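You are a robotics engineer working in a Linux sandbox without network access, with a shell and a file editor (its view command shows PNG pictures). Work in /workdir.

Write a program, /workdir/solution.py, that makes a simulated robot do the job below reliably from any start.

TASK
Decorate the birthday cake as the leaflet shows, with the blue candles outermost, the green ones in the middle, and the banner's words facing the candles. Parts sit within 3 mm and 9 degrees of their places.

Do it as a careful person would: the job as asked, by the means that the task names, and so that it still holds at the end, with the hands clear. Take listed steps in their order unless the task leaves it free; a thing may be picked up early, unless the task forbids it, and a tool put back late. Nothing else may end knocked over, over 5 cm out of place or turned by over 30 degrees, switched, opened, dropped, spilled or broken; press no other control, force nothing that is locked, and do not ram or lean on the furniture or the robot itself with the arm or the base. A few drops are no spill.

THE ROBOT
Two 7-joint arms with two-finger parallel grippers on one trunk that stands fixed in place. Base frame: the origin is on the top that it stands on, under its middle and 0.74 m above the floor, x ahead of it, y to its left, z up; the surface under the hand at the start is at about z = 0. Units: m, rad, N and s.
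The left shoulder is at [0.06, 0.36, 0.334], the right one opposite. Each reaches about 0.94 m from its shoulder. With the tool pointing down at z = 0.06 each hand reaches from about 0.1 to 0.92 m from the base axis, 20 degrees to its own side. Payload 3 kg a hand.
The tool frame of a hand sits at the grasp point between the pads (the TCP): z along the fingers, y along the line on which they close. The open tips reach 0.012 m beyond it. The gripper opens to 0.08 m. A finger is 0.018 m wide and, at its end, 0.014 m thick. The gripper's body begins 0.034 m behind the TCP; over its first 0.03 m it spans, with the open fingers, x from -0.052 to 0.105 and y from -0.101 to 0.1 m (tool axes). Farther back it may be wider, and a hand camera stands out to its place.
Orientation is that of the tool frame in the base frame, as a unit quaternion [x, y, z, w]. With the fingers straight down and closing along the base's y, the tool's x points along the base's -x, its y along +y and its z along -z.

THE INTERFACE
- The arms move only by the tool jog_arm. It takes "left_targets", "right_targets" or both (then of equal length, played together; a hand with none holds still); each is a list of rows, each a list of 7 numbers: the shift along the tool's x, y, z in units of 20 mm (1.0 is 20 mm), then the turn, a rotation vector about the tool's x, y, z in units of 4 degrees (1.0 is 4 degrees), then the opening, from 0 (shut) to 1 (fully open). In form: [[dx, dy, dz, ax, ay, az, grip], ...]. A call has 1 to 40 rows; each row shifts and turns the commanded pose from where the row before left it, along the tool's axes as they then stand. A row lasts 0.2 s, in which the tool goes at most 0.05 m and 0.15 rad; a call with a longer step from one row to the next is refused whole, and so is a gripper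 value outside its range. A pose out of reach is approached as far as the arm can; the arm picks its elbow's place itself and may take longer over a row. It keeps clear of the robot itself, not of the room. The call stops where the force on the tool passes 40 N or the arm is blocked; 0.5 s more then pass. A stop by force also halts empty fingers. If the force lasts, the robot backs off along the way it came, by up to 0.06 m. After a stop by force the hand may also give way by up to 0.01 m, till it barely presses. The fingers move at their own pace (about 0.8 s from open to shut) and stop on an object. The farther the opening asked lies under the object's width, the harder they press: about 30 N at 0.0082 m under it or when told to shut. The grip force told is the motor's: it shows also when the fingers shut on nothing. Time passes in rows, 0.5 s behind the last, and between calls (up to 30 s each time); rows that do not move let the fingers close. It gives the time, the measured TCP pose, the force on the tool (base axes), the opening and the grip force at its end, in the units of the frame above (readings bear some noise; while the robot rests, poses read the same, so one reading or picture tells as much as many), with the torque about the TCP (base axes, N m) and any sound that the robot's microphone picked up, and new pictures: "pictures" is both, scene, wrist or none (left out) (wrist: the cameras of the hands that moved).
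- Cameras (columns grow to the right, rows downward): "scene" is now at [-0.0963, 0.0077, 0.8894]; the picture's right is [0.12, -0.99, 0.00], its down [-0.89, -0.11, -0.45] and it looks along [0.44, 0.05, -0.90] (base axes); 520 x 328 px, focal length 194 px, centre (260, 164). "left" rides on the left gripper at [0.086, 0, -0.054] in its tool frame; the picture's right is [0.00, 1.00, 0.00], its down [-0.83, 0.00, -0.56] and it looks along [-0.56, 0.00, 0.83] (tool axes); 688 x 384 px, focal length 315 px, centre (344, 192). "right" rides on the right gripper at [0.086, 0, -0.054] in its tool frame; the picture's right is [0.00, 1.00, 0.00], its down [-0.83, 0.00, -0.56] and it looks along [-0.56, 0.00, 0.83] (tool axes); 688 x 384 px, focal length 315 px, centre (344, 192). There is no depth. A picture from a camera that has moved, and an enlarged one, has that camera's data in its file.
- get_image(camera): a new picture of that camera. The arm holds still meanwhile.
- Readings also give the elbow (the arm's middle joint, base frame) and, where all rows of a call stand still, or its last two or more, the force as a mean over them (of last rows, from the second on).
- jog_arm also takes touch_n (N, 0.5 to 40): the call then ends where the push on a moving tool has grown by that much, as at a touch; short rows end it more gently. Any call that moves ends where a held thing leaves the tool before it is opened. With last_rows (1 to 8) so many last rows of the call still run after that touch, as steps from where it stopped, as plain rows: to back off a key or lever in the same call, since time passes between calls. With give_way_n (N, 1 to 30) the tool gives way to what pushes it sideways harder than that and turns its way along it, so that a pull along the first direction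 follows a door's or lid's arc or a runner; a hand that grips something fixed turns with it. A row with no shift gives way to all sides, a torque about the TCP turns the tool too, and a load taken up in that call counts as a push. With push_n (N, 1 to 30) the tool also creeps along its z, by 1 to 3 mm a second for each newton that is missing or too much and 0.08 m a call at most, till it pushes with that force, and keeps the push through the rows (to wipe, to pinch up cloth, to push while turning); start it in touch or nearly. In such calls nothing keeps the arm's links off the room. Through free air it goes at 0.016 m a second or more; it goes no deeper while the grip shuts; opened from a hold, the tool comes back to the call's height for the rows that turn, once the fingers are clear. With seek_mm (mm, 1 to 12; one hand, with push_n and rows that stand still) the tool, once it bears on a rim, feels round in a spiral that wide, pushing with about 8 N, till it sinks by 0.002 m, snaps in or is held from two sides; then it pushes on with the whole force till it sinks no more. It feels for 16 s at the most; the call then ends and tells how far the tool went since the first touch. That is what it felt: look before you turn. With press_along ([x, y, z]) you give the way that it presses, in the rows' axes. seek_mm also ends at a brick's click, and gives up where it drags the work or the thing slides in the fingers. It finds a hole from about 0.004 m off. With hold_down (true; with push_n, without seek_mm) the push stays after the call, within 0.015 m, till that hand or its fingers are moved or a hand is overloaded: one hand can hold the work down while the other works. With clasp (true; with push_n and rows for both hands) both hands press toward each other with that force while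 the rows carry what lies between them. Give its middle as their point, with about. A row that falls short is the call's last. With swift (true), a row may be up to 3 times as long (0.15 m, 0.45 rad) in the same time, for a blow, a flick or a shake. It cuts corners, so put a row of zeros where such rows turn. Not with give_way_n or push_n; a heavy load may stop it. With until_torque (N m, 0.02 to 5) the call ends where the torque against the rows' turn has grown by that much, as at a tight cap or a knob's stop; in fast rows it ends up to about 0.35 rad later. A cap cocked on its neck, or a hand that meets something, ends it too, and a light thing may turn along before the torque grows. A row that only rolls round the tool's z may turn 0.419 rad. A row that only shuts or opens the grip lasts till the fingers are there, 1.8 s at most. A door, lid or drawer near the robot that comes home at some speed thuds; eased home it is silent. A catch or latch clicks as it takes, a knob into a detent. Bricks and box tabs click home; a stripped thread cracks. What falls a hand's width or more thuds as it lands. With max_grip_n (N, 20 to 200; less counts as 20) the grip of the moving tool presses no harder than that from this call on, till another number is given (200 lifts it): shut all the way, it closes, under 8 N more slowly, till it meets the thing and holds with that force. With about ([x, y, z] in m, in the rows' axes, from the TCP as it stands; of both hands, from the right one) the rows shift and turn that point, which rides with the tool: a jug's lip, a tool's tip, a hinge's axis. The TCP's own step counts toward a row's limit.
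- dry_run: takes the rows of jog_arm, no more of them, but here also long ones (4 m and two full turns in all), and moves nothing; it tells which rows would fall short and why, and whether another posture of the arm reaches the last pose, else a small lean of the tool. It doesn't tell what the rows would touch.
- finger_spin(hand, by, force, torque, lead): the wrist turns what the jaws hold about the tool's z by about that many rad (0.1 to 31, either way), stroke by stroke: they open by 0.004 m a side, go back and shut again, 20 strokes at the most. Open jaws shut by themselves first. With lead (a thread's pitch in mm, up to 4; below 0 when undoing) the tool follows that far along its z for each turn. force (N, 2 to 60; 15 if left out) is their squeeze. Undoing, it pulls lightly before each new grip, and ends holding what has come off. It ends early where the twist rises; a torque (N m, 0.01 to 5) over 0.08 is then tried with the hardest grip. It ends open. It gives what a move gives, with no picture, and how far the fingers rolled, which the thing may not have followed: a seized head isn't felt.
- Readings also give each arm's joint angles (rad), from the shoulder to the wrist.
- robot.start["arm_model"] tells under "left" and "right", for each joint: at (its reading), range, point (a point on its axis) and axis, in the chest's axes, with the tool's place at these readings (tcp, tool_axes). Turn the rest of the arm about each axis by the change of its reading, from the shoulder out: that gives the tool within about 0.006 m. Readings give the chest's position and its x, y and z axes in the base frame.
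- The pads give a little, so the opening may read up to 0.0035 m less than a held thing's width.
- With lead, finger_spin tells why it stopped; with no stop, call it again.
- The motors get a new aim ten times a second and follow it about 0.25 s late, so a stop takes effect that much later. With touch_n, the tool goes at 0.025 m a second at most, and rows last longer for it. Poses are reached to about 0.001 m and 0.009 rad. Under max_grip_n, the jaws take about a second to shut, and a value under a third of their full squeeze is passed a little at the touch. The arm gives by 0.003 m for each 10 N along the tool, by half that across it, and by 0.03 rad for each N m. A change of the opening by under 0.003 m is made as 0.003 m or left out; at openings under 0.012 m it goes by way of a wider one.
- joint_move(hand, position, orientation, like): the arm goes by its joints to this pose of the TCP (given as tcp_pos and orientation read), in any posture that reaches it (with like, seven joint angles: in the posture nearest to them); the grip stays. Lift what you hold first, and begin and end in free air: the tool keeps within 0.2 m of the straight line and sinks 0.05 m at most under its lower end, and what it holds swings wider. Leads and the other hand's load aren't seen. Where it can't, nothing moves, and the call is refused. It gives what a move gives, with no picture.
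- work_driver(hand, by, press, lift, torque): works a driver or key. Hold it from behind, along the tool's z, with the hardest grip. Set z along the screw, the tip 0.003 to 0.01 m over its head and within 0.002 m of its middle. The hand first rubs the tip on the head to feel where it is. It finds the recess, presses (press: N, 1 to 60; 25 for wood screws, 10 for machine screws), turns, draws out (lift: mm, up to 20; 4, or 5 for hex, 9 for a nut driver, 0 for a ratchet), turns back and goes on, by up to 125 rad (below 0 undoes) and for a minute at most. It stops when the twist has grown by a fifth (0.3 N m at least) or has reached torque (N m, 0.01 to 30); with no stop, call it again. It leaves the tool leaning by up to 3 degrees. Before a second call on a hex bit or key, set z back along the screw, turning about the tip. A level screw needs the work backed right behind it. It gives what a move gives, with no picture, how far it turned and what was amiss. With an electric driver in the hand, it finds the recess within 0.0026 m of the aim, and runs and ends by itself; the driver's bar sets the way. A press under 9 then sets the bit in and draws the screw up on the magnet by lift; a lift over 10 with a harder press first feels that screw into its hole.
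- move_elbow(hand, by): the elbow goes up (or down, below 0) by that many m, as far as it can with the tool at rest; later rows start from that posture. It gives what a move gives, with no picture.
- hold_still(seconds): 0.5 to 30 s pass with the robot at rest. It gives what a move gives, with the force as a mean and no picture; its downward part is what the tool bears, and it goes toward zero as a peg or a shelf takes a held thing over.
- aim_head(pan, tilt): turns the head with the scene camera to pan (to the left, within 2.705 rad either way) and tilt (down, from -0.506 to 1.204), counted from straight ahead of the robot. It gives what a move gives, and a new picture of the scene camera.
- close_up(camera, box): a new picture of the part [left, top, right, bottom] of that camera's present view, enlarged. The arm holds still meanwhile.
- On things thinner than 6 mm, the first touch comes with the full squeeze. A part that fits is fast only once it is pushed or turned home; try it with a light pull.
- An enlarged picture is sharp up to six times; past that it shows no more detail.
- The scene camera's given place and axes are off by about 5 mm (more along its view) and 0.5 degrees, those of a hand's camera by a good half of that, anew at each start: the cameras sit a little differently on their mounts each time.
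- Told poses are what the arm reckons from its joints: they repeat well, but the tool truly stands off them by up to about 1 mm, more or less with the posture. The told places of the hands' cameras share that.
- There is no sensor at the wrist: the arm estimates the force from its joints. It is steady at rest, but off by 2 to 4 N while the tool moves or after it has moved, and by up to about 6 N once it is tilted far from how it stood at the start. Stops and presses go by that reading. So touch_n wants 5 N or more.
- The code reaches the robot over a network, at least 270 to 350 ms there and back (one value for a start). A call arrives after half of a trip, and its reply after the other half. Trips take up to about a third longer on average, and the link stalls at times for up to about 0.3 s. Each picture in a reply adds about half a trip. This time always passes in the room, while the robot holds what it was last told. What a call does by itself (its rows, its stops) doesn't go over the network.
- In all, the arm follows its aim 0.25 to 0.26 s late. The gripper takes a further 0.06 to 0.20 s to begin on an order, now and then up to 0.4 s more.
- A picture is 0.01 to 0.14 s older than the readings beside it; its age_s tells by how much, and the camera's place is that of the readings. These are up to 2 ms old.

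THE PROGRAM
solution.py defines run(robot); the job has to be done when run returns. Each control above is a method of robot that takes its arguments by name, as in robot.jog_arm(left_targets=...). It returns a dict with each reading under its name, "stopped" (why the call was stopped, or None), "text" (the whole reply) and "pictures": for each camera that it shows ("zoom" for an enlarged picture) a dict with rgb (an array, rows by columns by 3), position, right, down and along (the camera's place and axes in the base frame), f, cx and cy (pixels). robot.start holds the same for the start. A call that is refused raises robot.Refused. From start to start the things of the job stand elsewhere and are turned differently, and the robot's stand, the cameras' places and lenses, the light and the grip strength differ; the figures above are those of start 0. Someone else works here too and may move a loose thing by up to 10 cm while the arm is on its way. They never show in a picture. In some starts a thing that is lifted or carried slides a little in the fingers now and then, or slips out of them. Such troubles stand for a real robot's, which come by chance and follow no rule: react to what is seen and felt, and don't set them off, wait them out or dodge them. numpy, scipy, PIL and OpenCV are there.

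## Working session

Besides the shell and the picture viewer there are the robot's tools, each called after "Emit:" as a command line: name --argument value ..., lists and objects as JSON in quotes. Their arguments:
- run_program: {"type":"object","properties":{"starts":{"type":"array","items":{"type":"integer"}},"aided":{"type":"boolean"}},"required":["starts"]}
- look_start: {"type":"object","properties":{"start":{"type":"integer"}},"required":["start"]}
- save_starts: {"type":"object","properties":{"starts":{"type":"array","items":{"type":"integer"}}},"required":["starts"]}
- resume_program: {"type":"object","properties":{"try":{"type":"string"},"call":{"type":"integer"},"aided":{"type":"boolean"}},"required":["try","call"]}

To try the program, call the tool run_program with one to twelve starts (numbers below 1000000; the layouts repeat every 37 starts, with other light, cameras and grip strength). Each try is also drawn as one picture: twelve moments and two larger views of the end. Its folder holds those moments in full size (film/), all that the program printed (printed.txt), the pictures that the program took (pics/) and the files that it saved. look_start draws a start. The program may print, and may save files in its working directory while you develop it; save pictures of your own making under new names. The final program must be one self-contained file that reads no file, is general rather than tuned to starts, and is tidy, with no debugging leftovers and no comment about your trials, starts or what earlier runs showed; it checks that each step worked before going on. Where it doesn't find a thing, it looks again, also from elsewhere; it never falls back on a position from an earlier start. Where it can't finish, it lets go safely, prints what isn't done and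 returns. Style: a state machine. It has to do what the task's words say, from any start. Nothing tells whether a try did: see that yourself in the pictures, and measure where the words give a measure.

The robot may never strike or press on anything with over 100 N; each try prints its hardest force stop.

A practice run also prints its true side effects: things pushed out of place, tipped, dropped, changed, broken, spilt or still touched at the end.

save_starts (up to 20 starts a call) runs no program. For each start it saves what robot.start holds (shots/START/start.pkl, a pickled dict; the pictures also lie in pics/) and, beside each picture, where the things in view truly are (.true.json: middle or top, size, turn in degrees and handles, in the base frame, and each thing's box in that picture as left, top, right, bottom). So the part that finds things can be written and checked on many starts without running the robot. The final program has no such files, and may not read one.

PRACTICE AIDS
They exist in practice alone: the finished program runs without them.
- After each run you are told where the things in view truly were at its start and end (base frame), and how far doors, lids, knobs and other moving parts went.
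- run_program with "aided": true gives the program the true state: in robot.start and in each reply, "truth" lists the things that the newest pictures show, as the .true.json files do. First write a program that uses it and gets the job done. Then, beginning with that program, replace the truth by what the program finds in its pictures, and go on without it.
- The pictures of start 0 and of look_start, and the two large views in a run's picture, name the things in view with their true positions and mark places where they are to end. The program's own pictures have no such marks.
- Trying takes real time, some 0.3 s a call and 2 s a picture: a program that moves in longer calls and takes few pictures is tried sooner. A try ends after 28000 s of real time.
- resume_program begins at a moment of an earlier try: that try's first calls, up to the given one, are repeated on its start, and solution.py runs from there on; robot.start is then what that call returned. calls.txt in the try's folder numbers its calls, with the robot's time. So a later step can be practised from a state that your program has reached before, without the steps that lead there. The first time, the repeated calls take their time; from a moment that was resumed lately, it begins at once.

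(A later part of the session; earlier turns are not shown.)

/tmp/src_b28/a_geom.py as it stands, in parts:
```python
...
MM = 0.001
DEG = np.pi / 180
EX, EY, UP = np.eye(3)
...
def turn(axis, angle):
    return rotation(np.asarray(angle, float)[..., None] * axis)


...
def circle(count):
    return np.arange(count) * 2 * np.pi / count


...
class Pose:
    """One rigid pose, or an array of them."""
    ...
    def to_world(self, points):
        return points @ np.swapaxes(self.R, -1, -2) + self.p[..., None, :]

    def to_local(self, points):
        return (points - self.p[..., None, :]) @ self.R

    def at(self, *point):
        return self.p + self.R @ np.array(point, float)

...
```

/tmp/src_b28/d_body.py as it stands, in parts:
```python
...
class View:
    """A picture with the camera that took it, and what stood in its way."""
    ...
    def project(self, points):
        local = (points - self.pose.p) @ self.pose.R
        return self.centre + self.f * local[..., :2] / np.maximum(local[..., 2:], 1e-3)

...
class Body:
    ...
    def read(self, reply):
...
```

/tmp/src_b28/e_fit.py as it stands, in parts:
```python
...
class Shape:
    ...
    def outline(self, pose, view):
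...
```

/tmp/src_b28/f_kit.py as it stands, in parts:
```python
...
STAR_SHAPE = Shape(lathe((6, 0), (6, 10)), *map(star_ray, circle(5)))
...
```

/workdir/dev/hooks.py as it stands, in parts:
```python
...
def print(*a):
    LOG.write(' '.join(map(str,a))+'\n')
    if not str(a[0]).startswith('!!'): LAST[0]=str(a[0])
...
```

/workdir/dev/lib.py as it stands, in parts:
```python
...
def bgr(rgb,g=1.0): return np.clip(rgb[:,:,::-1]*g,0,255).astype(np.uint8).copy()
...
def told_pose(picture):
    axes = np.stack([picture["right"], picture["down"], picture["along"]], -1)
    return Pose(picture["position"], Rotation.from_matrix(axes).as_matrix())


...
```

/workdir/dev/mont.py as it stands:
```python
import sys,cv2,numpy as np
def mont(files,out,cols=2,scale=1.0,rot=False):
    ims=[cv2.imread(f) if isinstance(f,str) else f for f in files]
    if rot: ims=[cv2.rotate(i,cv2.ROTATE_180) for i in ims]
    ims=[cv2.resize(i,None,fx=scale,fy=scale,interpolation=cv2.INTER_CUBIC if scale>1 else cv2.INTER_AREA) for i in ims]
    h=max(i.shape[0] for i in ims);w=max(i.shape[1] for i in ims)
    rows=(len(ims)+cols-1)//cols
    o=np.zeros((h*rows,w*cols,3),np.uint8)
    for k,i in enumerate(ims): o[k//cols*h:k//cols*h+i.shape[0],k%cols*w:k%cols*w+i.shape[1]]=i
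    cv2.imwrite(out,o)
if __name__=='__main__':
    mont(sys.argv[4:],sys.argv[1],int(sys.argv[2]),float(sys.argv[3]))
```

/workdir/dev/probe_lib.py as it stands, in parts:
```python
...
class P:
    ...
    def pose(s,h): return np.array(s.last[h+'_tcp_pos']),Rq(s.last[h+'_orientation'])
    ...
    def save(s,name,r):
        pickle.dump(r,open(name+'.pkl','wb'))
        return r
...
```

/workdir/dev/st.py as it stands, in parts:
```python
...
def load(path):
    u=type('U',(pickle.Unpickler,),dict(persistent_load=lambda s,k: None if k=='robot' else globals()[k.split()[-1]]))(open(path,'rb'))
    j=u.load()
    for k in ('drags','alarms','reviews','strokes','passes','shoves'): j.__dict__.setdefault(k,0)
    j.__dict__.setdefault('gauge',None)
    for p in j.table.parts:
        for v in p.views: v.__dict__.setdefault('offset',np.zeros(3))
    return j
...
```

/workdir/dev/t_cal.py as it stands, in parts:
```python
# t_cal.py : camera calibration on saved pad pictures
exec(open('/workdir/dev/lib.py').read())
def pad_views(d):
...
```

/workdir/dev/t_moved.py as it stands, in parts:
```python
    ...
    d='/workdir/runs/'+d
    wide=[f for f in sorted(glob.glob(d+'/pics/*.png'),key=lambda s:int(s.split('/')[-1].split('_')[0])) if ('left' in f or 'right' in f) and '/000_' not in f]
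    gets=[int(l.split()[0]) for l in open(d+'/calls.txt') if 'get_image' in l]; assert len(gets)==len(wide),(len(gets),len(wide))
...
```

```bash
cd /workdir; cat runs/028_start160/pics/921_zoom.json; cat src/f_kit.py
```

```text
{"position": [0.3971, 0.1408, 0.4127], "right": [0.711, 0.6005, -0.3657], "down": [0.6711, -0.4243, 0.6081], "along": [0.21, -0.6777, -0.7046], "f": 1883.1, "cx": 1292.2, "cy": 545.0, "age_s": 0.022}# ---------------------------------------------------------------- the kit

# Parts have their origin at the lower end and their z along the axis. Sizes are in millimetres.
SPIKE = lathe((0.4, 0), (2, 3.6), (2, 22.5))
ROSE_SHAPE = Shape(SPIKE, lathe((11.4, 22), (13.4, 28), (13.6, 34), (9.5, 39), (5, 41.5), slack=0.8))
HOLDER_SHAPE = Shape(SPIKE, lathe((8, 22), (10.6, 24.4), (10.6, 25), slack=0.5), lathe((7, 24.5), (7, 37)))
POST_SHAPE = Shape(lathe((1.5, 0), (3, 3), (3, 147), (1.5, 150)), lathe((6, 112), (6, 117)))
CANDLE_SHAPE = Shape(lathe((3, 0), (4, 1.5), (4, 66), (1.5, 69), slack=0.1), lathe((0.4, 68), (0.4, 74), sides=6))


def star_ray(angle):
    rim = [(radius * np.sin(angle + by), 21 + radius * np.cos(angle + by))
           for radius, by in ((0, 0), (7.6, -36 * DEG), (17, 0), (7.6, 36 * DEG))]
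    return Solid([(x, y, z) for x, z in rim for y in (-3, 3)])


STAR_SHAPE = Shape(lathe((6, 0), (6, 10)), *map(star_ray, circle(5)))
BANNER_SHAPE = Shape(block((-50, -1.5, 0), (50, 1.5, 28)), block((-55, -1.5, 13), (55, 1.5, 25)),
                     *(lathe((7, 13), (7, 25), at=(x, 0)) for x in (-60, 60)))

PAD_MIDDLE = 3.25 * MM
FINGER_PLAY = 5 * MM  # between an opened finger and the part
LEANS = DEG * np.array([0, 22, -22, 45, -45, 66, -66, 90, -90, 114, -114, 135, -135, 158, -158, 180])
STEEP_LEANS = np.concatenate([LEANS[:9], DEG * np.array([11, -11, 33, -33])])


@dataclass(eq=False)
class Hold:
    """A way to hold a part: the tool's pose in the part's frame."""
    tool: Pose
    width: float
    cost: float
    firm: bool = True  # otherwise it is only good for dragging the part

    @property
    def opening(self):
        return round(max(self.width + 2 * FINGER_PLAY, 0.016), 4)

    def suits(self, shape):
        """Whether the hand clears the part, shut and on its way in."""
        points = self.tool.to_local(np.concatenate([shape.corners, shape.edges[0][::3]]))
        return (hand_distance(points, self.width + 2 * MM).min() > 0.3 * MM
                and all(hand_distance(points + back * UP, self.opening).min() > MM for back in (0, 0.015, 0.03)))


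def holds_on(width, height, leans=LEANS, depths=(0,), cost=0.0, clear=0, x=0, closing=np.eye(3)):
    """Holds whose pads centre on the height, or with clear (+1, -1) stay just above or below it."""
    holds = []
    for lean, depth in zip(*grid(leans, depths)):
        axes = closing @ turn(EY, lean) @ TOOL_DOWN
        extent = 6 + 4.25 * (abs(np.sin(lean)) + abs(np.cos(lean))) - clear * depth * np.cos(lean)
        point = MM * np.array([x, 0, height + clear * extent])
        holds.append(Hold(Pose(point - (PAD_MIDDLE + depth * MM) * axes[:, 2], axes), width * MM, cost + 0.15 * depth))
    return holds


@dataclass(eq=False)
class Kind:
    name: str
    shape: Shape
    colour: str
    turns: int  # in so many turns about its axis it looks the same
    mouth: float  # the height on the part at which it begins to enter its seat
    sink: float  # how far it goes in from there
    drop: float  # how far above its place it is let go
    rests: dict  # the tilts at which it can lie about, in degrees, each with how odd that would be
    offered: list  # holds, some of which may not fit

    @property
    def is_round(self):
        return self.turns > 2

    @property
    def tips(self):
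        """The points of the part that enter its seat first."""
        return MM * np.array([(x, 0, 0) for x in ((-60, 60) if self is BANNER else (0,))]) + self.mouth * UP

    def oddness(self, pose):
        """How unlikely it is that the part lies so tilted."""
        tilt = angle_between(pose.z, UP) / DEG
        return min(odd + ((tilt - abs(rest)) / 6) ** 2 for rest, odd in self.rests.items())

    @cached_property
    def holds(self):
        return [hold for hold in self.offered if hold.suits(self.shape)]

    @cached_property
    def spins(self):
        return Pose(R=turn(UP, circle(self.turns)))


LEVEL, FLAT = {90: 0}, {90: 0, -90: 0}
HANGING = 8  # the tilt of a part that hangs by its head, over an edge or in a hole
QUARTER_TURN, HALF_TURN = turn(UP, np.pi / 2), turn(UP, np.pi)
SPIKE_HOLDS = holds_on(4, 20.5, LEANS[5:], clear=-1)
CARD_HOLDS = [hold for side in (np.eye(3), HALF_TURN) for x in (0, -14, 14, -28, 28)
              for hold in holds_on(3, 22.5, DEG * np.array([0, 22, -22, 33, -33, 45, -45]), cost=abs(x) / 25, x=x,
                                   closing=side)]
SLEEVE_HOLDS = [hold for side in (np.eye(3), HALF_TURN) for x in (-60, 60)
                for hold in holds_on(14, 19, LEANS[3:9], cost=1.5, x=x, closing=side)]
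LYING_BANNER_HOLDS = [hold for face in (90, -90) for side in (np.eye(3), HALF_TURN) for x in (-62, 62)
                      for hold in holds_on(12, 19, LEANS[:3], (5,), cost=2, x=x, closing=turn(EX, face * DEG) @ side)]
LYING_STAR_HOLDS = holds_on(12, 6.5, DEG * np.array([-90, -102, -114]), (4, 6), cost=2, clear=-1, closing=QUARTER_TURN)

ROSE = Kind("rose", ROSE_SHAPE, "red", 24, 0, 22 * MM, 3 * MM, {68: 0, 143: 0, 179: 0, 105: 12, HANGING: 4},
            holds_on(28, 35, LEANS[:9]) + SPIKE_HOLDS)
HOLDER = Kind("candle holder", HOLDER_SHAPE, "white", 24, 0, 22 * MM, 2.5 * MM,
              {68: 0, 110: 0, 179: 5, HANGING: 8, 40: 12, 143: 12},
              holds_on(14, 25, STEEP_LEANS, (0, 3), clear=1) + holds_on(14, 25, [0], cost=1, clear=1, x=-4)
              + SPIKE_HOLDS)
POST = Kind("post", POST_SHAPE, "yellow", 24, 0, 40 * MM, 3 * MM, LEVEL,
            holds_on(6, 134, LEANS[:9], (0, 5)) + holds_on(6, 80, LEANS[3:13], (0, 5), cost=0.3)
            + holds_on(6, 45, LEANS[7:11], cost=1))
CANDLE = Kind("candle", CANDLE_SHAPE, "", 24, 0, 10 * MM, 2 * MM, LEVEL,
              holds_on(8, 55, LEANS[:9], (0, 6.3)) + holds_on(8, 22, LEANS[3:], (0, 6.3), cost=0.5)
              + holds_on(8, 38, LEANS[5:11], cost=1))
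STAR = Kind("star", STAR_SHAPE, "yellow", 2, 0, 10 * MM, 1.5 * MM, FLAT,
            holds_on(6, 24, LEANS[:9]) + holds_on(12, 12, LEANS[5:], cost=1, clear=-1) + LYING_STAR_HOLDS)
BANNER = Kind("banner", BANNER_SHAPE, "teal", 1, 13 * MM, 33 * MM, 2 * MM, FLAT,
              CARD_HOLDS + SLEEVE_HOLDS + LYING_BANNER_HOLDS)
STICKS = POST, CANDLE  # that can serve as a rake

# The cake, with x along the banner and y from the candles toward it.
CAKE_TOP = 87 * MM
CAKE_SHAPE = Shape(lathe((125, 0), (125, 12), sides=36), lathe((101, 12), (101, 83), sides=36))
DRUM_RADIUS = 0.125  # of the board under it
BEADS = with_radius(0.096 * heading(circle(72)) + 0.0885 * UP, 0.0062)
ROSE_SPOTS = ((0, -14), (-34, 8), (34, 8))
POST_SPOTS = ((-60, 48), (60, 48))
CANDLE_SPOTS = {(-68.6, -18.4): "blue", (-50.2, -50.2): "yellow", (-18.4, -68.6): "green",
                (18.4, -68.6): "green", (50.2, -50.2): "yellow", (68.6, -18.4): "blue"}
RING_PATTERN = Pattern("pink", 0.096 * heading(circle(48)) + 0.09 * UP,
                       np.resize([0.086, 0.076], 48)[:, None] * heading(circle(48)) + 0.09 * UP)


def hole(kind, spot=(0, 0)):
    radius = {POST: 3.4, CANDLE: 4.4}.get(kind, 2.6)
    return lathe((radius, -1), (radius, -0.95), at=spot, slack=0.15, sides=16)


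# The stand that holds the posts, stars, banner and candles, with the places of these.
STAND_TOP, STAND_SINK = 25 * MM, 19 * MM
STAND_SHAPE = Shape(block((-95, -90, 0), (95, 90, 24), slack=0.5), step=4 * MM)
STOCK = ([(POST, (x, 68, 6)) for x in (-75.5, 75.5)] + [(STAR, (x, 70, 29)) for x in (-28, 28)]
         + [(BANNER, (0, 26, 24))] + [(CANDLE, (x, y, 6)) for x in (-60, 0, 60) for y in (-20, -65)])
PEGS = with_radius(MM * np.array([(x, y, z) for x, y in ((-28, 70), (28, 70), (-60, 26), (60, 26))
                                  for z in (30, 38, 46)]), 0.004)
BOARD_SHAPE = Shape(block((-95, -85, 0), (95, 85, 30), slack=0.5), step=4 * MM)
RACK_SHAPE = Shape(block((-108, -108, 0), (108, 108, 110)))
BOARD_PATTERN = border_pattern("wood", *polygon_border(
    [(-95, -90, 20), (95, -90, 20), (95, 90, 20), (-95, 90, 20), (-95, -90, 20)], 9), (24, 6, 14))
BANNER_PATTERN = Pattern("teal", MM * np.stack(grid(np.arange(-60, 61, 10), [23, 26, 29], [38, 50]), -1),
                         MM * np.stack(grid(np.arange(-60, 61, 10), [-23, -26, -29], [38, 50]), -1))

# A leaflet stands like a tent; x runs from its foot toward its ridge.
LEAFLET_SHAPE = Shape(Solid([(x, y, z) for x, z in ((-96, 0), (96, 265), (200, 0)) for y in (-210, 210)]))
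LEAFLET_PATTERN = border_pattern("light", *polygon_border(
    [(30, 210, 174), (-96, 210, 0), (-96, -210, 0), (30, -210, 174)], 15), (4, 9, 4, 16))
ARM_BASE_SHAPE = Shape(lathe((80, 0), (80, 60), (62, 150)), block((-160, -98, 0), (25, 98, 25)),
                       block((-160, -80, 0), (0, 80, 140)))
```

```bash
cd /workdir; cat > dev/t_star.py <<'E'
exec(open('/workdir/dev/lib.py').read())
from PIL import Image
import sys
run=sys.argv[1]; cx,cy,yaw=map(float,sys.argv[2:5]); sx=float(sys.argv[5]); lo,hi=int(sys.argv[6]),int(sys.argv[7])
cake=Pose(np.array([cx,cy,0]),turn(UP,yaw*DEG))
star=cake@Pose(np.array([sx*MM,.048,.186]))
fs=sorted(glob.glob(run+'/pics/*.png'),key=lambda f:int(f.split('/')[-1].split('_')[0]))
tiles=[]
for f in fs:
    n=int(f.split('/')[-1].split('_')[0])
    if not lo<=n<=hi or 'scene' in f: continue
    p=json.load(open(f[:-4]+'.json')); rgb=np.array(Image.open(f).convert('RGB'))
    v=View(told_pose(p),p['f'],np.array([p['cx'],p['cy']])-.5,rgb)
    c=star.at(0,0,.02); loc=v.pose.to_local(c[None])[0]
    if loc[2]<0.05: continue
    u=v.project(c[None])[0]; r=p['f']*0.035/loc[2]
    if not(0<u[0]<688 and 0<u[1]<384): continue
    up=v.project((c+0.01*UP)[None])[0]-u; a=np.degrees(np.arctan2(up[0],-up[1]))
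    M=cv2.getRotationMatrix2D((float(u[0]),float(u[1])),a,80/r); M[:,2]+=80-u
    t=cv2.warpAffine(bgr(rgb),M,(160,160),flags=cv2.INTER_CUBIC)
    o=STAR_SHAPE.outline(star,v); P=v.project(star.to_world(o.points))@M[:,:2].T+M[:,2]
    for x,y in P[::2]: cv2.circle(t,(int(x*8),int(y*8)),3,(0,255,0),-1,cv2.LINE_AA,3)
    cv2.putText(t,str(n),(2,12),0,.45,(0,0,255),1); tiles.append(t)
print(len(tiles))
tiles+= [tiles[0]*0]*(-len(tiles)%9)
cv2.imwrite('v/a.png',np.vstack([np.hstack(tiles[i:i+9]) for i in range(0,len(tiles),9)]))
E
python dev/t_star.py runs/028_start160 0.257 -0.209 7.6 60 280 930
```

```text
54
```

View /workdir/v/a.png

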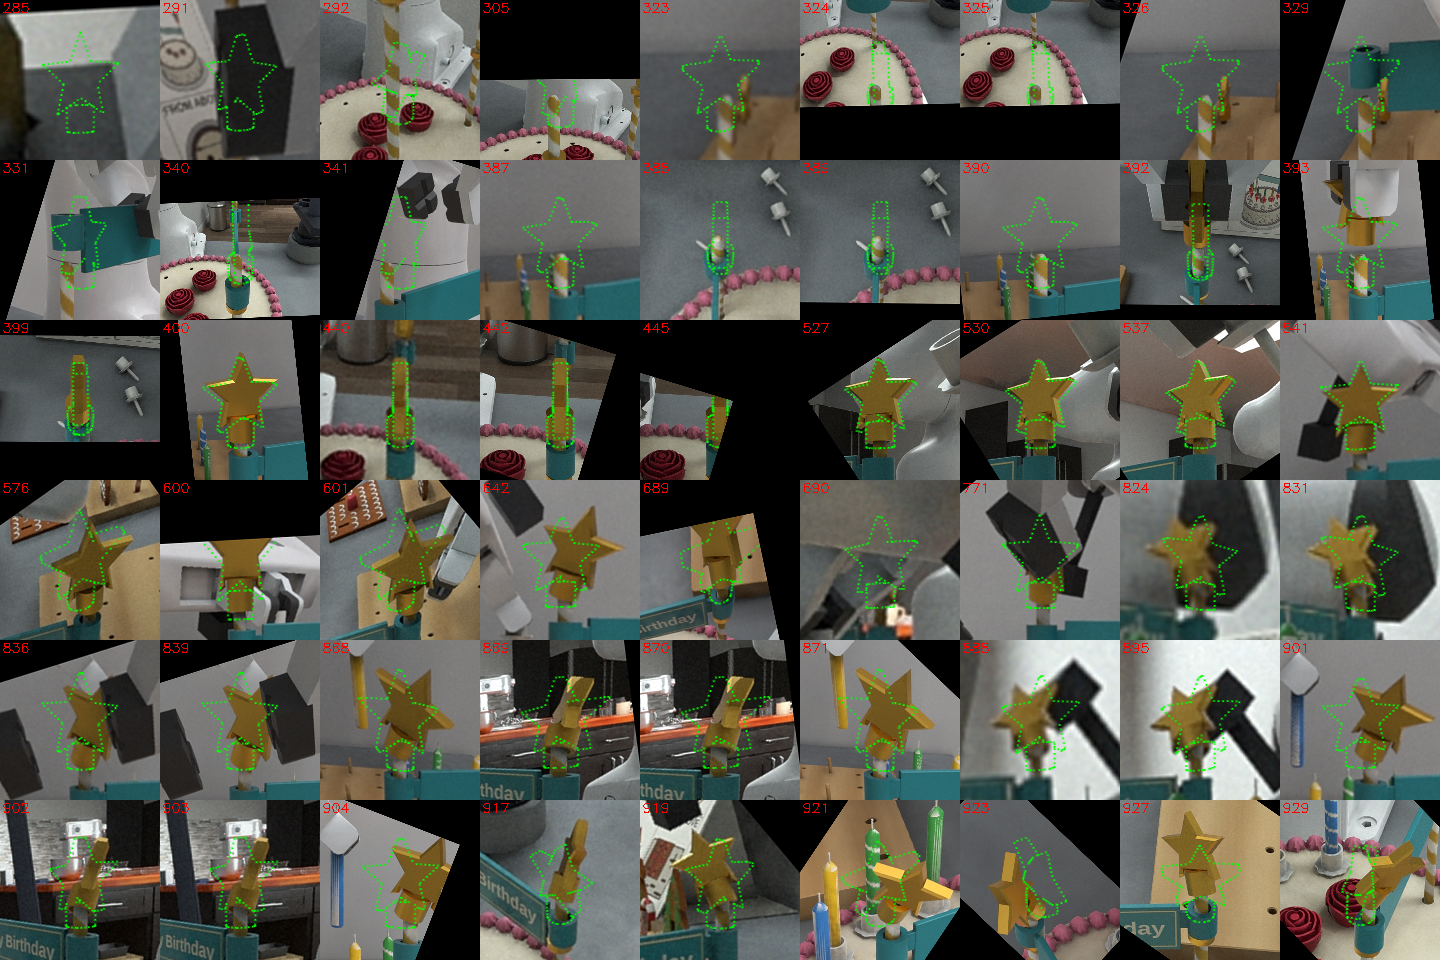

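```bash
cd /workdir; ls runs/028_start160/pics/*.png | sed 's/.*\///' | sort -n | awk -F_ '$1>=520 && $1<=605' | tr '\n' ' '; echo; sed -n 485,570p runs/028_start160/calls.txt | tr '\n' ';'; python - <<'E'
from PIL import Image, ImageDraw
import glob
fs=sorted(glob.glob('runs/028_start160/pics/*.png'),key=lambda f:int(f.split('/')[-1].split('_')[0]))
fs=[f for f in fs if 527<=int(f.split('/')[-1].split('_')[0])<=580]
W=Image.new('RGB',(344*4,192*((len(fs)+3)//4)))
for i,f in enumerate(fs):
    im=Image.open(f).convert('RGB').resize((344,192)); ImageDraw.Draw(im).text((2,2),f.split('/')[-1],fill=(255,0,0))
    W.paste(im,(344*(i%4),192*(i//4)))
W.save('v/a.png')
E
```

```text
522_zoom.png 527_zoom.png 528_zoom.png 530_zoom.png 531_zoom.png 537_zoom.png 541_left.png 542_right.png 543_zoom.png 544_zoom.png 546_zoom.png 547_zoom.png 555_zoom.png 556_zoom.png 562_right.png 563_zoom.png 565_zoom.png 570_zoom.png 575_left.png 576_right.png 577_zoom.png 578_zoom.png 580_zoom.png 581_zoom.png 585_zoom.png 587_zoom.png 588_zoom.png 591_zoom.png 597_zoom.png 600_left.png 601_right.png 602_zoom.png 603_zoom.png 
485 1005.1 s joint_move;486 1005.5 s get_image;487 1006.1 s get_image;488 1006.6 s close_up;489 1007.2 s close_up;490 1009.7 s jog_arm;491 1010.0 s close_up;492 1010.5 s close_up;493 1012.4 s jog_arm;494 1013.5 s jog_arm;495 1014.5 s jog_arm;496 1016.8 s jog_arm;497 1018.8 s jog_arm;498 1020.1 s jog_arm;499 1021.7 s jog_arm;500 1022.0 s close_up;501 1022.5 s close_up;502 1024.6 s jog_arm;503 1031.5 s joint_move;504 1034.9 s joint_move;505 1037.5 s joint_move;506 1038.6 s jog_arm;507 1038.9 s get_image;508 1039.5 s close_up;509 1041.1 s jog_arm;510 1041.5 s close_up;511 1045.2 s jog_arm;512 1046.6 s jog_arm;513 1049.1 s jog_arm;514 1049.5 s close_up;515 1055.0 s joint_move;516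 1059.9 s joint_move;517 1062.4 s joint_move;518 1064.6 s joint_move;519 1064.9 s get_image;520 1065.5 s get_image;521 1066.1 s close_up;522 1066.7 s close_up;523 1069.0 s jog_arm;524 1069.4 s close_up;525 1070.0 s close_up;526 1073.4 s joint_move;527 1075.3 s joint_move;528 1076.9 s joint_move;529 1077.2 s close_up;530 1079.3 s jog_arm;531 1079.7 s close_up;532 1080.2 s close_up;533 1084.2 s joint_move;534 1087.0 s joint_move;535 1087.3 s close_up;536 1089.4 s jog_arm;537 1090.4 s jog_arm;538 1091.4 s jog_arm;539 1093.3 s jog_arm;540 1094.7 s jog_arm;541 1095.0 s close_up;542 1097.1 s joint_move;543 1100.4 s joint_move;544 1100.7 s get_image;545 1101.3 s get_image;546 1101.8 s close_up;547 1102.3 s close_up;548 1104.8 s jog_arm;549 1105.1 s close_up;550 1105.6 s close_up;551 1109.8 s joint_move;552 1110.1 s close_up;553 1112.2 s jog_arm;554 1112.5 s close_up;555 1113.1 s close_up;556 1116.6 s joint_move;557 1118.7 s joint_move;558 1120.0 s joint_move;559 1120.3 s close_up;560 1122.4 s jog_arm;561 1123.4 s jog_arm;562 1124.5 s jog_arm;563 1126.8 s jog_arm;564 1129.0 s jog_arm;565 1130.2 s jog_arm;566 1131.9 s jog_arm;567 1132.2 s close_up;568 1132.7 s close_up;569 1134.7 s jog_arm;570 1139.7 s joint_move;
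```

View /workdir/v/a.png

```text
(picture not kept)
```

```bash
cd /workdir; cat src/b_arm.py src/c_space.py
```

```text
# ---------------------------------------------------------------- the arms

HANDS = ("left", "right")
OTHER = {"left": "right", "right": "left"}
SIDE = {"left": 1.0, "right": -1.0}
SHOULDER = {hand: np.array([0.06, 0.36 * SIDE[hand], 0.334]) for hand in HANDS}
LINKS = ((0, 0, 0), (0, 0, -1), (0, 0.316, 1), (0.0825, 0, 1),
         (-0.0825, 0.384, -1), (0, 0, 1), (0.088, 0, 1))  # offset, length, quarter twists
WRIST_TO_TOOL = 0.207
JOINT_LOW = np.array([-2.862, -1.727, -2.862, 0.105, -2.862, -0.575, -3.647])
JOINT_HIGH = np.array([2.862, 1.727, 2.862, 3.036, 2.862, 3.124, 2.076])
FULL_OPENING = 0.08


def link_poses(hand, q):
    """The frames of the seven links and of the tool, along the last array axis."""
    mirror = -SIDE[hand]
    angles = q * np.array([mirror, 1, mirror, -1, mirror, -1, mirror]) + np.pi * (np.arange(7) == 5)
    x, y, z, p = (np.broadcast_to(v, q.shape[:-1] + (3,)) for v in (EX, EY, UP, SHOULDER[hand]))
    places, axes = [], []
    for i, (offset, length, twist) in enumerate(LINKS):
        if twist:
            y, z = twist * z, -twist * y
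        p = p + offset * x + length * z
        c, s = np.cos(angles[..., i, None]), np.sin(angles[..., i, None])
        x, y = c * x + s * y, c * y - s * x
        places.append(p)
        axes.append(np.stack([x, y, z], -1))
    places.append(p + WRIST_TO_TOOL * z)
    axes.append(np.stack([-x, -y, z], -1))
    return Pose(np.stack(places, -2), np.stack(axes, -3))


def tool_pose(hand, q):
    links = link_poses(hand, q)
    return Pose(links.p[..., 7, :], links.R[..., 7, :, :])


def elbow_swivel(hand, q):
    """How far the elbow is swung from its highest place, about the shoulder-wrist line."""
    links = link_poses(hand, q)
    line, elbow = unit(links.p[..., 4, :] - SHOULDER[hand]), links.p[..., 3, :] - SHOULDER[hand]
    top = unit(UP - line[..., 2:] * line)
    return np.arctan2(dot(elbow, np.cross(line, top)), dot(elbow, top))


def natural_wrist(hand, tool):
    """The flange's place from the shoulder, and the usual direction of the last link's offset."""
    flange = tool.p - WRIST_TO_TOOL * tool.z - SHOULDER[hand]
    lean = unit(flange) - 0.7 * UP
    return flange, unit(lean - dot(lean, tool.z)[..., None] * tool.z)


def twist_of(hand, q):
    """The arm's free motion as one number: the elbow's swivel plus the wrist's turn round the tool."""
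    links, tool = link_poses(hand, q), tool_pose(hand, q)
    _, usual = natural_wrist(hand, tool)
    offset = links.x[..., 5, :]
    return elbow_swivel(hand, q) + np.arctan2(dot(offset, np.cross(usual, tool.z)), dot(offset, usual))


def joints_for(hand, tool, twist):
    """Inverse kinematics for a given twist (see twist_of); NaN where the pose is out of reach."""
    flange, usual = natural_wrist(hand, tool)
    z7, sideways = tool.z, np.cross(usual, tool.z)
    upper, lower = np.hypot(0.316, 0.0825), np.hypot(0.384, 0.0825)
    twist = np.asarray(twist, float)[..., None] + 0 * flange[..., :1]
    spin, before = 0.3 * twist, None
    for _ in range(9):
        x6 = np.cos(spin) * usual + np.sin(spin) * sideways
        wrist = flange - 0.088 * x6
        reach = norm(wrist)[..., None]
        line = wrist / reach
        top = unit(UP - line[..., 2:] * line)
        out = np.cos(twist - spin) * top + np.sin(twist - spin) * np.cross(line, top)
        cosine = np.clip((upper ** 2 + reach ** 2 - lower ** 2) / (2 * upper * reach), -1, 1)
        elbow = cosine * line + np.sqrt(1 - cosine ** 2) * out
        z4, z6 = np.cross(line, out), np.cross(z7, x6)
        forearm = unit(wrist - upper * elbow)
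        z5 = (0.384 * forearm - 0.0825 * np.cross(z4, forearm)) / lower
        skew = dot(z5, z6)[..., None]
        slope = 1.5 if before is None else (skew - before[1]) / (spin - before[0] + 1e-12)
        before = spin, skew
        spin = spin - np.clip(skew / np.maximum(slope, 0.2), -0.5, 0.5)
    z3 = (0.316 * elbow + 0.0825 * np.cross(z4, elbow)) / upper
    x3 = np.cross(z3, z4)
    q1, q2 = np.arctan2(z3[..., 1], z3[..., 0]), np.arccos(np.clip(z3[..., 2], -1, 1))
    z2 = heading(q1 + np.pi / 2)
    q3 = np.arctan2(dot(x3, z2), dot(x3, np.cross(z2, z3)))
    flip = np.abs(q3) > np.pi / 2
    q1, q2, q3 = wrap(q1 + flip * np.pi), np.where(flip, -q2, q2), wrap(q3 + flip * np.pi)
    q4 = np.arctan2(dot(z5, x3), dot(z5, z3)) % (2 * np.pi)
    q5 = np.arctan2(dot(z6, np.cross(z5, z4)), dot(z6, z4))
    q6 = np.arctan2(dot(z5, x6), dot(z5, z7))
    mirror = -SIDE[hand]
    q7 = wrap(mirror * np.arctan2(-dot(tool.x, z6), -dot(tool.x, x6)) + np.pi / 4) - np.pi / 4
    q = np.stack([mirror * q1, q2, mirror * q3, q4, mirror * q5, q6, q7], -1)
    failed = (np.abs(skew[..., 0]) > 1e-3) | (reach[..., 0] > upper + lower - 0.004)
    return np.where(failed[..., None], np.nan, q)


def joint_room(q):
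    """The distance to the nearest joint limit or stretched posture; negative when out of reach."""
    room = np.minimum(q - JOINT_LOW, JOINT_HIGH - q).min(-1)
    return np.nan_to_num(np.minimum(room, q[..., 3] - 0.6), nan=-1.0)


# ---------------------------------------------------------------- free space

def with_radius(points, radius):
    return np.column_stack([points, np.broadcast_to(radius, len(points))])


def moved_balls(pose, balls):
    return with_radius(pose.to_world(balls[:, :3]), balls[:, 3])


# Balls round the right arm's links: link, centre in the link's frame, radius. The left arm is its mirror image.
ARM_BALLS = np.array([
    (0, 0, 0, -.12, .065), (0, 0, 0, -.18, .065), (0, 0, -.08, 0, .06), (0, 0, -.03, 0, .06),
    (1, 0, 0, .03, .06), (1, 0, 0, .08, .06), (1, 0, -.12, 0, .065), (1, 0, -.17, 0, .065),
    (2, 0, 0, -.06, .06), (2, 0, 0, -.1, .065), (2, .08, .06, 0, .06), (2, .08, .02, 0, .06),
    (3, 0, 0, .02, .06), (3, 0, 0, .06, .06), (3, -.08, .095, 0, .065), (3, -.08, .06, 0, .06),
    (4, 0, 0, -.22, .065), (4, 0, .05, -.18, .055), (4, 0, .08, -.13, .04), (4, 0, .09, -.08, .04),
    (4, 0, .035, 0, .06), (4, 0, .08, 0, .06),
    (5, 0, 0, 0, .058), (5, .085, .035, 0, .055), (5, .085, -.01, 0, .055), (5, .04, .01, 0, .055),
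    (5, .088, .055, 0, .05)])
IS_LIMB = np.arange(len(ARM_BALLS)) >= 6  # the first two balls make up the column, the next four the shoulder
COLUMN = np.array([(0, 0, 0, .075), (0, 0, -.06, .063), (0, 0, -.12, .063), (0, 0, -.18, .063)])  # under a shoulder
SHOULDER_ROOM = 0.125  # that the shoulder may take up as it turns
# Boxes round the hand without its fingers: lower and upper corner in the tool's frame.
HAND_BOXES = MM * np.array([
    ((-22, -103, -58), (22, 103, -31)), ((-33, -105, -112), (33, 105, -58)),
    ((-53, -19, -84), (-28, 19, -43)), ((67, -16, -86), (108, 16, -47)),
    ((25, -8, -99), (72, 8, -64)), ((-48, -48, -170), (48, 48, -108)),
    ((-26, -103, -152), (26, 103, -110))])


def hand_boxes(opening):
    g = opening / 2 / MM
    finger = MM * np.array([((-9, g, -6), (9, g + 14.5, 8)), ((-6, g, 8), (6, g + 14.5, 12)),
                            ((-10.5, g + 5, -34), (10.5, g + 26, -9))])
    twin = finger.copy()
    twin[:, :, 1] = -finger[:, ::-1, 1]
    return np.concatenate([finger, twin, HAND_BOXES])


def box_distance(points, low, high):
    beyond = np.maximum(low - points, points - high)
    x, y, z = beyond[..., 0], beyond[..., 1], beyond[..., 2]
    outside = np.sqrt(np.maximum(x, 0) ** 2 + np.maximum(y, 0) ** 2 + np.maximum(z, 0) ** 2)
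    return outside + np.minimum(np.maximum(np.maximum(x, y), z), 0)


def hand_distance(points, opening):
    """From points in the tool's frame to the hand."""
    return np.min([box_distance(points, *box) for box in hand_boxes(opening)], axis=0)


def box_edges(boxes, step):
    """Points along the edges of boxes."""
    points = []
    for low, high in boxes:
        counts = np.ceil((high - low) / step).astype(int) + 1
        lattice = np.stack(grid(*map(np.linspace, low, high, counts)), -1)
        points.append(lattice[(np.isclose(lattice, low) | np.isclose(lattice, high)).sum(1) >= 2])
    return np.concatenate(points)


HAND_EDGES = box_edges(HAND_BOXES, 0.035)


@cache
def hand_points(opening):
    fingers = hand_boxes(opening)[:6]
    return np.concatenate([box_edges(fingers[[0, 3]], 0.01), box_edges(fingers[[1, 2, 4, 5]], 0.015), HAND_EDGES])


def arm_balls(hand, q):
    links = link_poses(hand, q)
    index, mirror = ARM_BALLS[:, 0].astype(int), -SIDE[hand]
    centres = ARM_BALLS[:, 1:4] * np.where(index[:, None] % 2, (1, 1, mirror), (1, mirror, 1))
    return links.p[..., index, :] + (links.R[..., index, :, :] @ centres[..., None])[..., 0]


NO_BALLS = np.zeros((0, 4))


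@dataclass
class Space:
    """What one arm has to keep clear of."""
    low: np.ndarray  # the free room's corners
    high: np.ndarray
    drums: list = field(default_factory=list)  # x, y, radius and top of upright cylinders
    boxes: list = field(default_factory=list)  # pose, lower and upper corner
    balls: np.ndarray = field(default_factory=NO_BALLS.copy)
    refused: list = field(default_factory=list)  # hands with postures that the robot would not go to

    def with_arm(self, hand, q, opening, load=NO_BALLS):
        tool = tool_pose(hand, q)
        balls = [self.balls, with_radius(arm_balls(hand, q), ARM_BALLS[:, 4] + 0.01 * IS_LIMB),
                 with_radius(tool.to_world(hand_points(opening)), 0), moved_balls(tool, load)]
        boxes = self.boxes + [(tool, *box) for box in hand_boxes(opening)]
        return replace(self, boxes=boxes, balls=np.concatenate(balls))

    def solid_distance(self, points):
        distance = np.minimum(points - self.low, self.high - points).min(-1)
        for x, y, radius, top in self.drums:
            side = np.hypot(points[..., 0] - x, points[..., 1] - y) - radius
            over = points[..., 2] - top
            outside = np.hypot(np.maximum(side, 0), np.maximum(over, 0))
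            distance = np.minimum(distance, outside + np.minimum(np.maximum(side, over), 0))
        for pose, low, high in self.boxes:
            near = norm(points - pose.at(*(low + high) / 2)) < norm(high - low) / 2 + 0.11
            local = (points[near] - pose.p) @ pose.R
            distance[near] = np.minimum(distance[near], box_distance(local, low, high))
        return distance

    def distance(self, points):
        distance = self.solid_distance(points)
        batch = 1 + 10 ** 6 // (1 + distance.size)
        for first in range(0, len(self.balls), batch):
            centres, radius = self.balls[first:first + batch, :3], self.balls[first:first + batch, 3]
            square = dot(points, points)[..., None] - 2 * points @ centres.T + dot(centres, centres)
            distance = np.minimum(distance, (np.sqrt(np.maximum(square, 0)) - radius).min(-1))
        return distance

    def hand_clearance(self, tools, opening, load=NO_BALLS):
        """For an array of tool poses; clearances above 4 cm are not told apart."""
        clearance = np.minimum(self.solid_distance(tools.to_world(hand_points(opening))).min(-1), 0.04)
        balls = self.balls[box_distance(self.balls[:, :3], tools.p.min(0), tools.p.max(0)) < 0.25 + self.balls[:, 3]]
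        local = tools.to_local(balls[:, :3])
        radius = np.broadcast_to(balls[:, 3], local.shape[:-1])
        near = norm(local + 0.07 * UP) < 0.18 + radius
        to_balls = np.ones(near.shape)
        to_balls[near] = hand_distance(local[near], opening) - radius[near]
        clearance = np.minimum(clearance, to_balls.min(-1, initial=1))
        if len(load):
            carried = self.distance(tools.to_world(load[:, :3])) - load[:, 3]
            clearance = np.minimum(clearance, carried.min(-1))
        return clearance

    def arm_gaps(self, hand, q, opening):
        """For an array of postures, the gaps to the room, the robot, refused postures and the other shoulder."""
        balls, radius, tool = arm_balls(hand, q), ARM_BALLS[:, 4], tool_pose(hand, q)
        column = SHOULDER[OTHER[hand]] + COLUMN[:, :3]
        to_column = np.minimum((norm(balls[:, :, None] - column) - radius[:, None]).min(1),
                               hand_distance(tool.to_local(column), opening))
        own = [(norm(balls[:, :8, None] - balls[:, None, 20:]) - radius[:8, None] - radius[20:]).min(-1) - 0.005,
               hand_distance(tool.to_local(balls[:, :20]), opening) - radius[:20], to_column - COLUMN[:, 3]]
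        refused = [0.2 * np.abs(q - bad)[:, :6].max(-1) - 0.04 for arm, bad in self.refused if arm == hand]
        return np.array([(self.distance(balls[:, 2:]) - (radius + np.where(IS_LIMB, 0.005, -0.025))[2:]).min(-1),
                         np.concatenate(own, -1).min(-1), np.min([np.ones(len(q)), *refused], axis=0),
                         to_column[:, 0] - SHOULDER_ROOM])

    def gaps(self, hand, q, opening, load=NO_BALLS):
        """The hand's clearance, and those of the arm's gaps that have to be kept."""
        return np.vstack([self.hand_clearance(tool_pose(hand, q), opening, load), self.arm_gaps(hand, q, opening)[:3]])


def open_space():
    return Space(np.full(3, -9.0), np.full(3, 9.0))


# ---------------------------------------------------------------- planning

TWISTS = DEG * np.arange(-100, 101, 20)
JOINT_ROOM = 0.07
TRAVEL_CLEARANCE = 0.02


@dataclass
class Posture:
    """One candidate of a search, with the joint angles at each of its stations."""
    index: int
    q: np.ndarray
    cost: float


def strain_of(hand, q):
    """How awkward postures are."""
    limits, straight_wrist = np.maximum(0.3 - joint_room(q), 0), np.maximum(0.6 - q[..., 5], 0)
    twisted = 0.04 * q[..., 0] ** 2 + 0.1 * q[..., 4] ** 2
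    return 12 * limits ** 2 + 4 * straight_wrist ** 2 + 0.5 * elbow_swivel(hand, q) ** 2 + twisted


def least_strain(hand, tools):
    """For each tool pose the strain of the arm's easiest posture; infinite when out of reach."""
    q = np.array([joints_for(hand, tools, twist) for twist in TWISTS[1::2]])
    return np.where(joint_room(q) > JOINT_ROOM, strain_of(hand, q), np.inf).min(0)


def sweep_clearance(space, stations, opening):
    """The hand's least clearance at the stations and halfway between them; deep overlaps are not told apart."""
    halves = [Pose((a.p + b.p) / 2, a.R) for a, b in zip(stations, stations[1:])]
    least = np.ones(len(stations[0].p))
    for tools in sorted([*stations, *halves], key=lambda tools: tools.p[:, 2].mean()):
        live = least > -MM
        if live.any():
            least[live] = np.minimum(least[live], space.hand_clearance(tools[live], opening))
    return least


def postures(space, hand, stations, opening, cost=0.0, near=None, groups=None, least=0.5 * MM, most=8):
    """The cheapest candidates, one of each group, that the arm can take through all stations with one twist.

    Each station is an array of tool poses, with one entry for each candidate.
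    """
    count = len(stations[0].p)
    groups = np.arange(count) if groups is None else groups
    index, twist = grid(np.nonzero(np.isfinite(np.broadcast_to(cost, count)))[0], TWISTS)
    q = np.zeros((len(index), 0, 7))
    for station in stations:
        q = np.concatenate([q, joints_for(hand, station[index], twist)[:, None]], 1)
        keep = (joint_room(q[:, -1]) > JOINT_ROOM) & (np.abs(q[:, -1, 3:] - q[:, 0, 3:]).max(-1) < 1.3)
        index, twist, q = index[keep], twist[keep], q[keep]
    cost = np.broadcast_to(cost, count)[index] + strain_of(hand, q).max(-1)
    if near is not None:
        cost = cost + 0.15 * np.abs(q[:, 0] - near).max(-1)
    clearance, to_beat = np.full(count, np.inf), np.full(groups.max() + 1, np.inf)
    found, waiting = {}, np.argsort(cost)
    while len(waiting):
        batch, waiting = waiting[:150], waiting[150:]
        fresh = np.unique(index[batch][np.isinf(clearance[index[batch]])])
        if len(fresh):
            clearance[fresh] = sweep_clearance(space, [station[fresh] for station in stations], opening)
        batch = batch[clearance[index[batch]] > least]
        if len(batch):
            gaps = space.arm_gaps(hand, q[batch].reshape(-1, 7), opening).reshape(4, len(batch), -1).min(-1)
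            for i, gap, to_shoulder in zip(batch, gaps[:3].min(0), gaps[3]):
                total = cost[i] + crowding(clearance[index[i]]) + max(1 - gap / 0.04, 0) ** 2
                total += max(1.5 - to_shoulder / 0.02, 0)
                if gap > max(least, 0.005) and total < to_beat[groups[index[i]]]:
                    to_beat[groups[index[i]]] = total
                    found[groups[index[i]]] = Posture(index[i], q[i], total)
        limit = np.minimum(to_beat, np.sort(to_beat)[:most].max())[groups[index[waiting]]]
        known = clearance[index[waiting]]
        waiting = waiting[(known > least) & (cost[waiting] + crowding(known) < limit)]
    return sorted(found.values(), key=lambda posture: posture.cost)[:most]


def crowding(clearance):
    return 0.5 * np.maximum(1 - clearance / 0.015, 0) ** 2 + 1.5 * np.maximum(1 - clearance / 0.003, 0)


def pieces(hand, start, goal):
    """Postures on a joint move, so close together that the tool keeps near the straight lines between them."""
    path = tool_pose(hand, np.linspace(start, goal, 15)).p
    chord = np.linspace(path[0], path[-1], len(path))
    if norm(path - chord).max() < 0.15 and path[:, 2].min() > chord[:, 2].min() - 0.035:
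        return [goal]
    return pieces(hand, start, (start + goal) / 2) + pieces(hand, (start + goal) / 2, goal)


def via_postures(hand, start, goal, rng, count=90):
    """Random postures beside a joint move: with the tool drawn up, back and outward, or just shaken."""
    between = start + np.clip(rng.uniform(-0.3, 1.3, (count, 1)), 0, 1) * (goal - start)
    spread = np.linspace(0.02, 0.2, count)[:, None]
    tools, (up, back, out) = tool_pose(hand, between), rng.uniform(0, 1.3, (3, count, 1)) ** 2
    away = up * UP - back * tools.z + out * SIDE[hand] * EY + 0.4 * rng.normal(size=(count, 3))
    drawn = joints_for(hand, tools.shifted(spread * away), twist_of(hand, between) * rng.uniform(0.3, 1.2, count))
    vias = np.concatenate([drawn, between + rng.normal(size=(count, 7)) * spread * 2.5])
    return vias[joint_room(vias) > JOINT_ROOM]


def find_route(spaces, hand, start, goal, opening, load, rng):
    """Postures that lead from start to goal in straight joint moves, or None.

    Near its ends a route may have less than the usual clearance, but only of the sort that is short there.
    """
    def gaps(q):
        return np.concatenate([space.gaps(hand, q, opening, load) for space in spaces])

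    ends = np.array([start, goal])
    end_points, end_gaps = tool_pose(hand, ends).p, gaps(ends).T[..., None] - MM

    def is_clear(q):
        away = norm(tool_pose(hand, q).p - end_points[:, None])[:, None]
        need = np.maximum(end_gaps + 0.1 * away, np.minimum(end_gaps + 0.5 * away, 2 * MM))
        return (gaps(q) >= np.minimum(need.min(0), TRAVEL_CLEARANCE)).all(0)

    def is_open(a, b):
        q = np.linspace(a, b, 3 + int(np.abs((b - a) * [2, 2, 2, 2, 1, 1, 0.5]).max() / 0.05))
        return is_clear(q[::5]).all() and is_clear(q).all()

    def grow(tree, via):
        """Adds a path to the via to a list of paths, from their root or from the nearest one's end."""
        for i in sorted({0, np.argmin([norm(path[-1] - via) for path in tree])}):
            if is_open(tree[i][-1], via):
                tree.append(tree[i] + [via])
                return tree[-1]
        return None

    def shortened(path):
        last = next((i for i in range(len(path) - 1, 1, -1) if is_open(path[0], path[i])), 1)
        return [path[last], *shortened(path[last:])] if len(path) > 1 else []

    if is_open(start, goal):
        return [goal]
    trees = [[start]], [[goal]]
    for _ in range(3):
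        vias = via_postures(hand, *(tree[rng.integers(len(tree))][-1] for tree in trees), rng)
        vias = vias[is_clear(vias)] if len(vias) else vias
        for via in sorted(vias, key=lambda q: norm(q - start) + norm(q - goal))[:50]:
            out, back = (grow(tree, via) for tree in trees)
            if out and back:
                return shortened(out + back[-2::-1])
    return None
```

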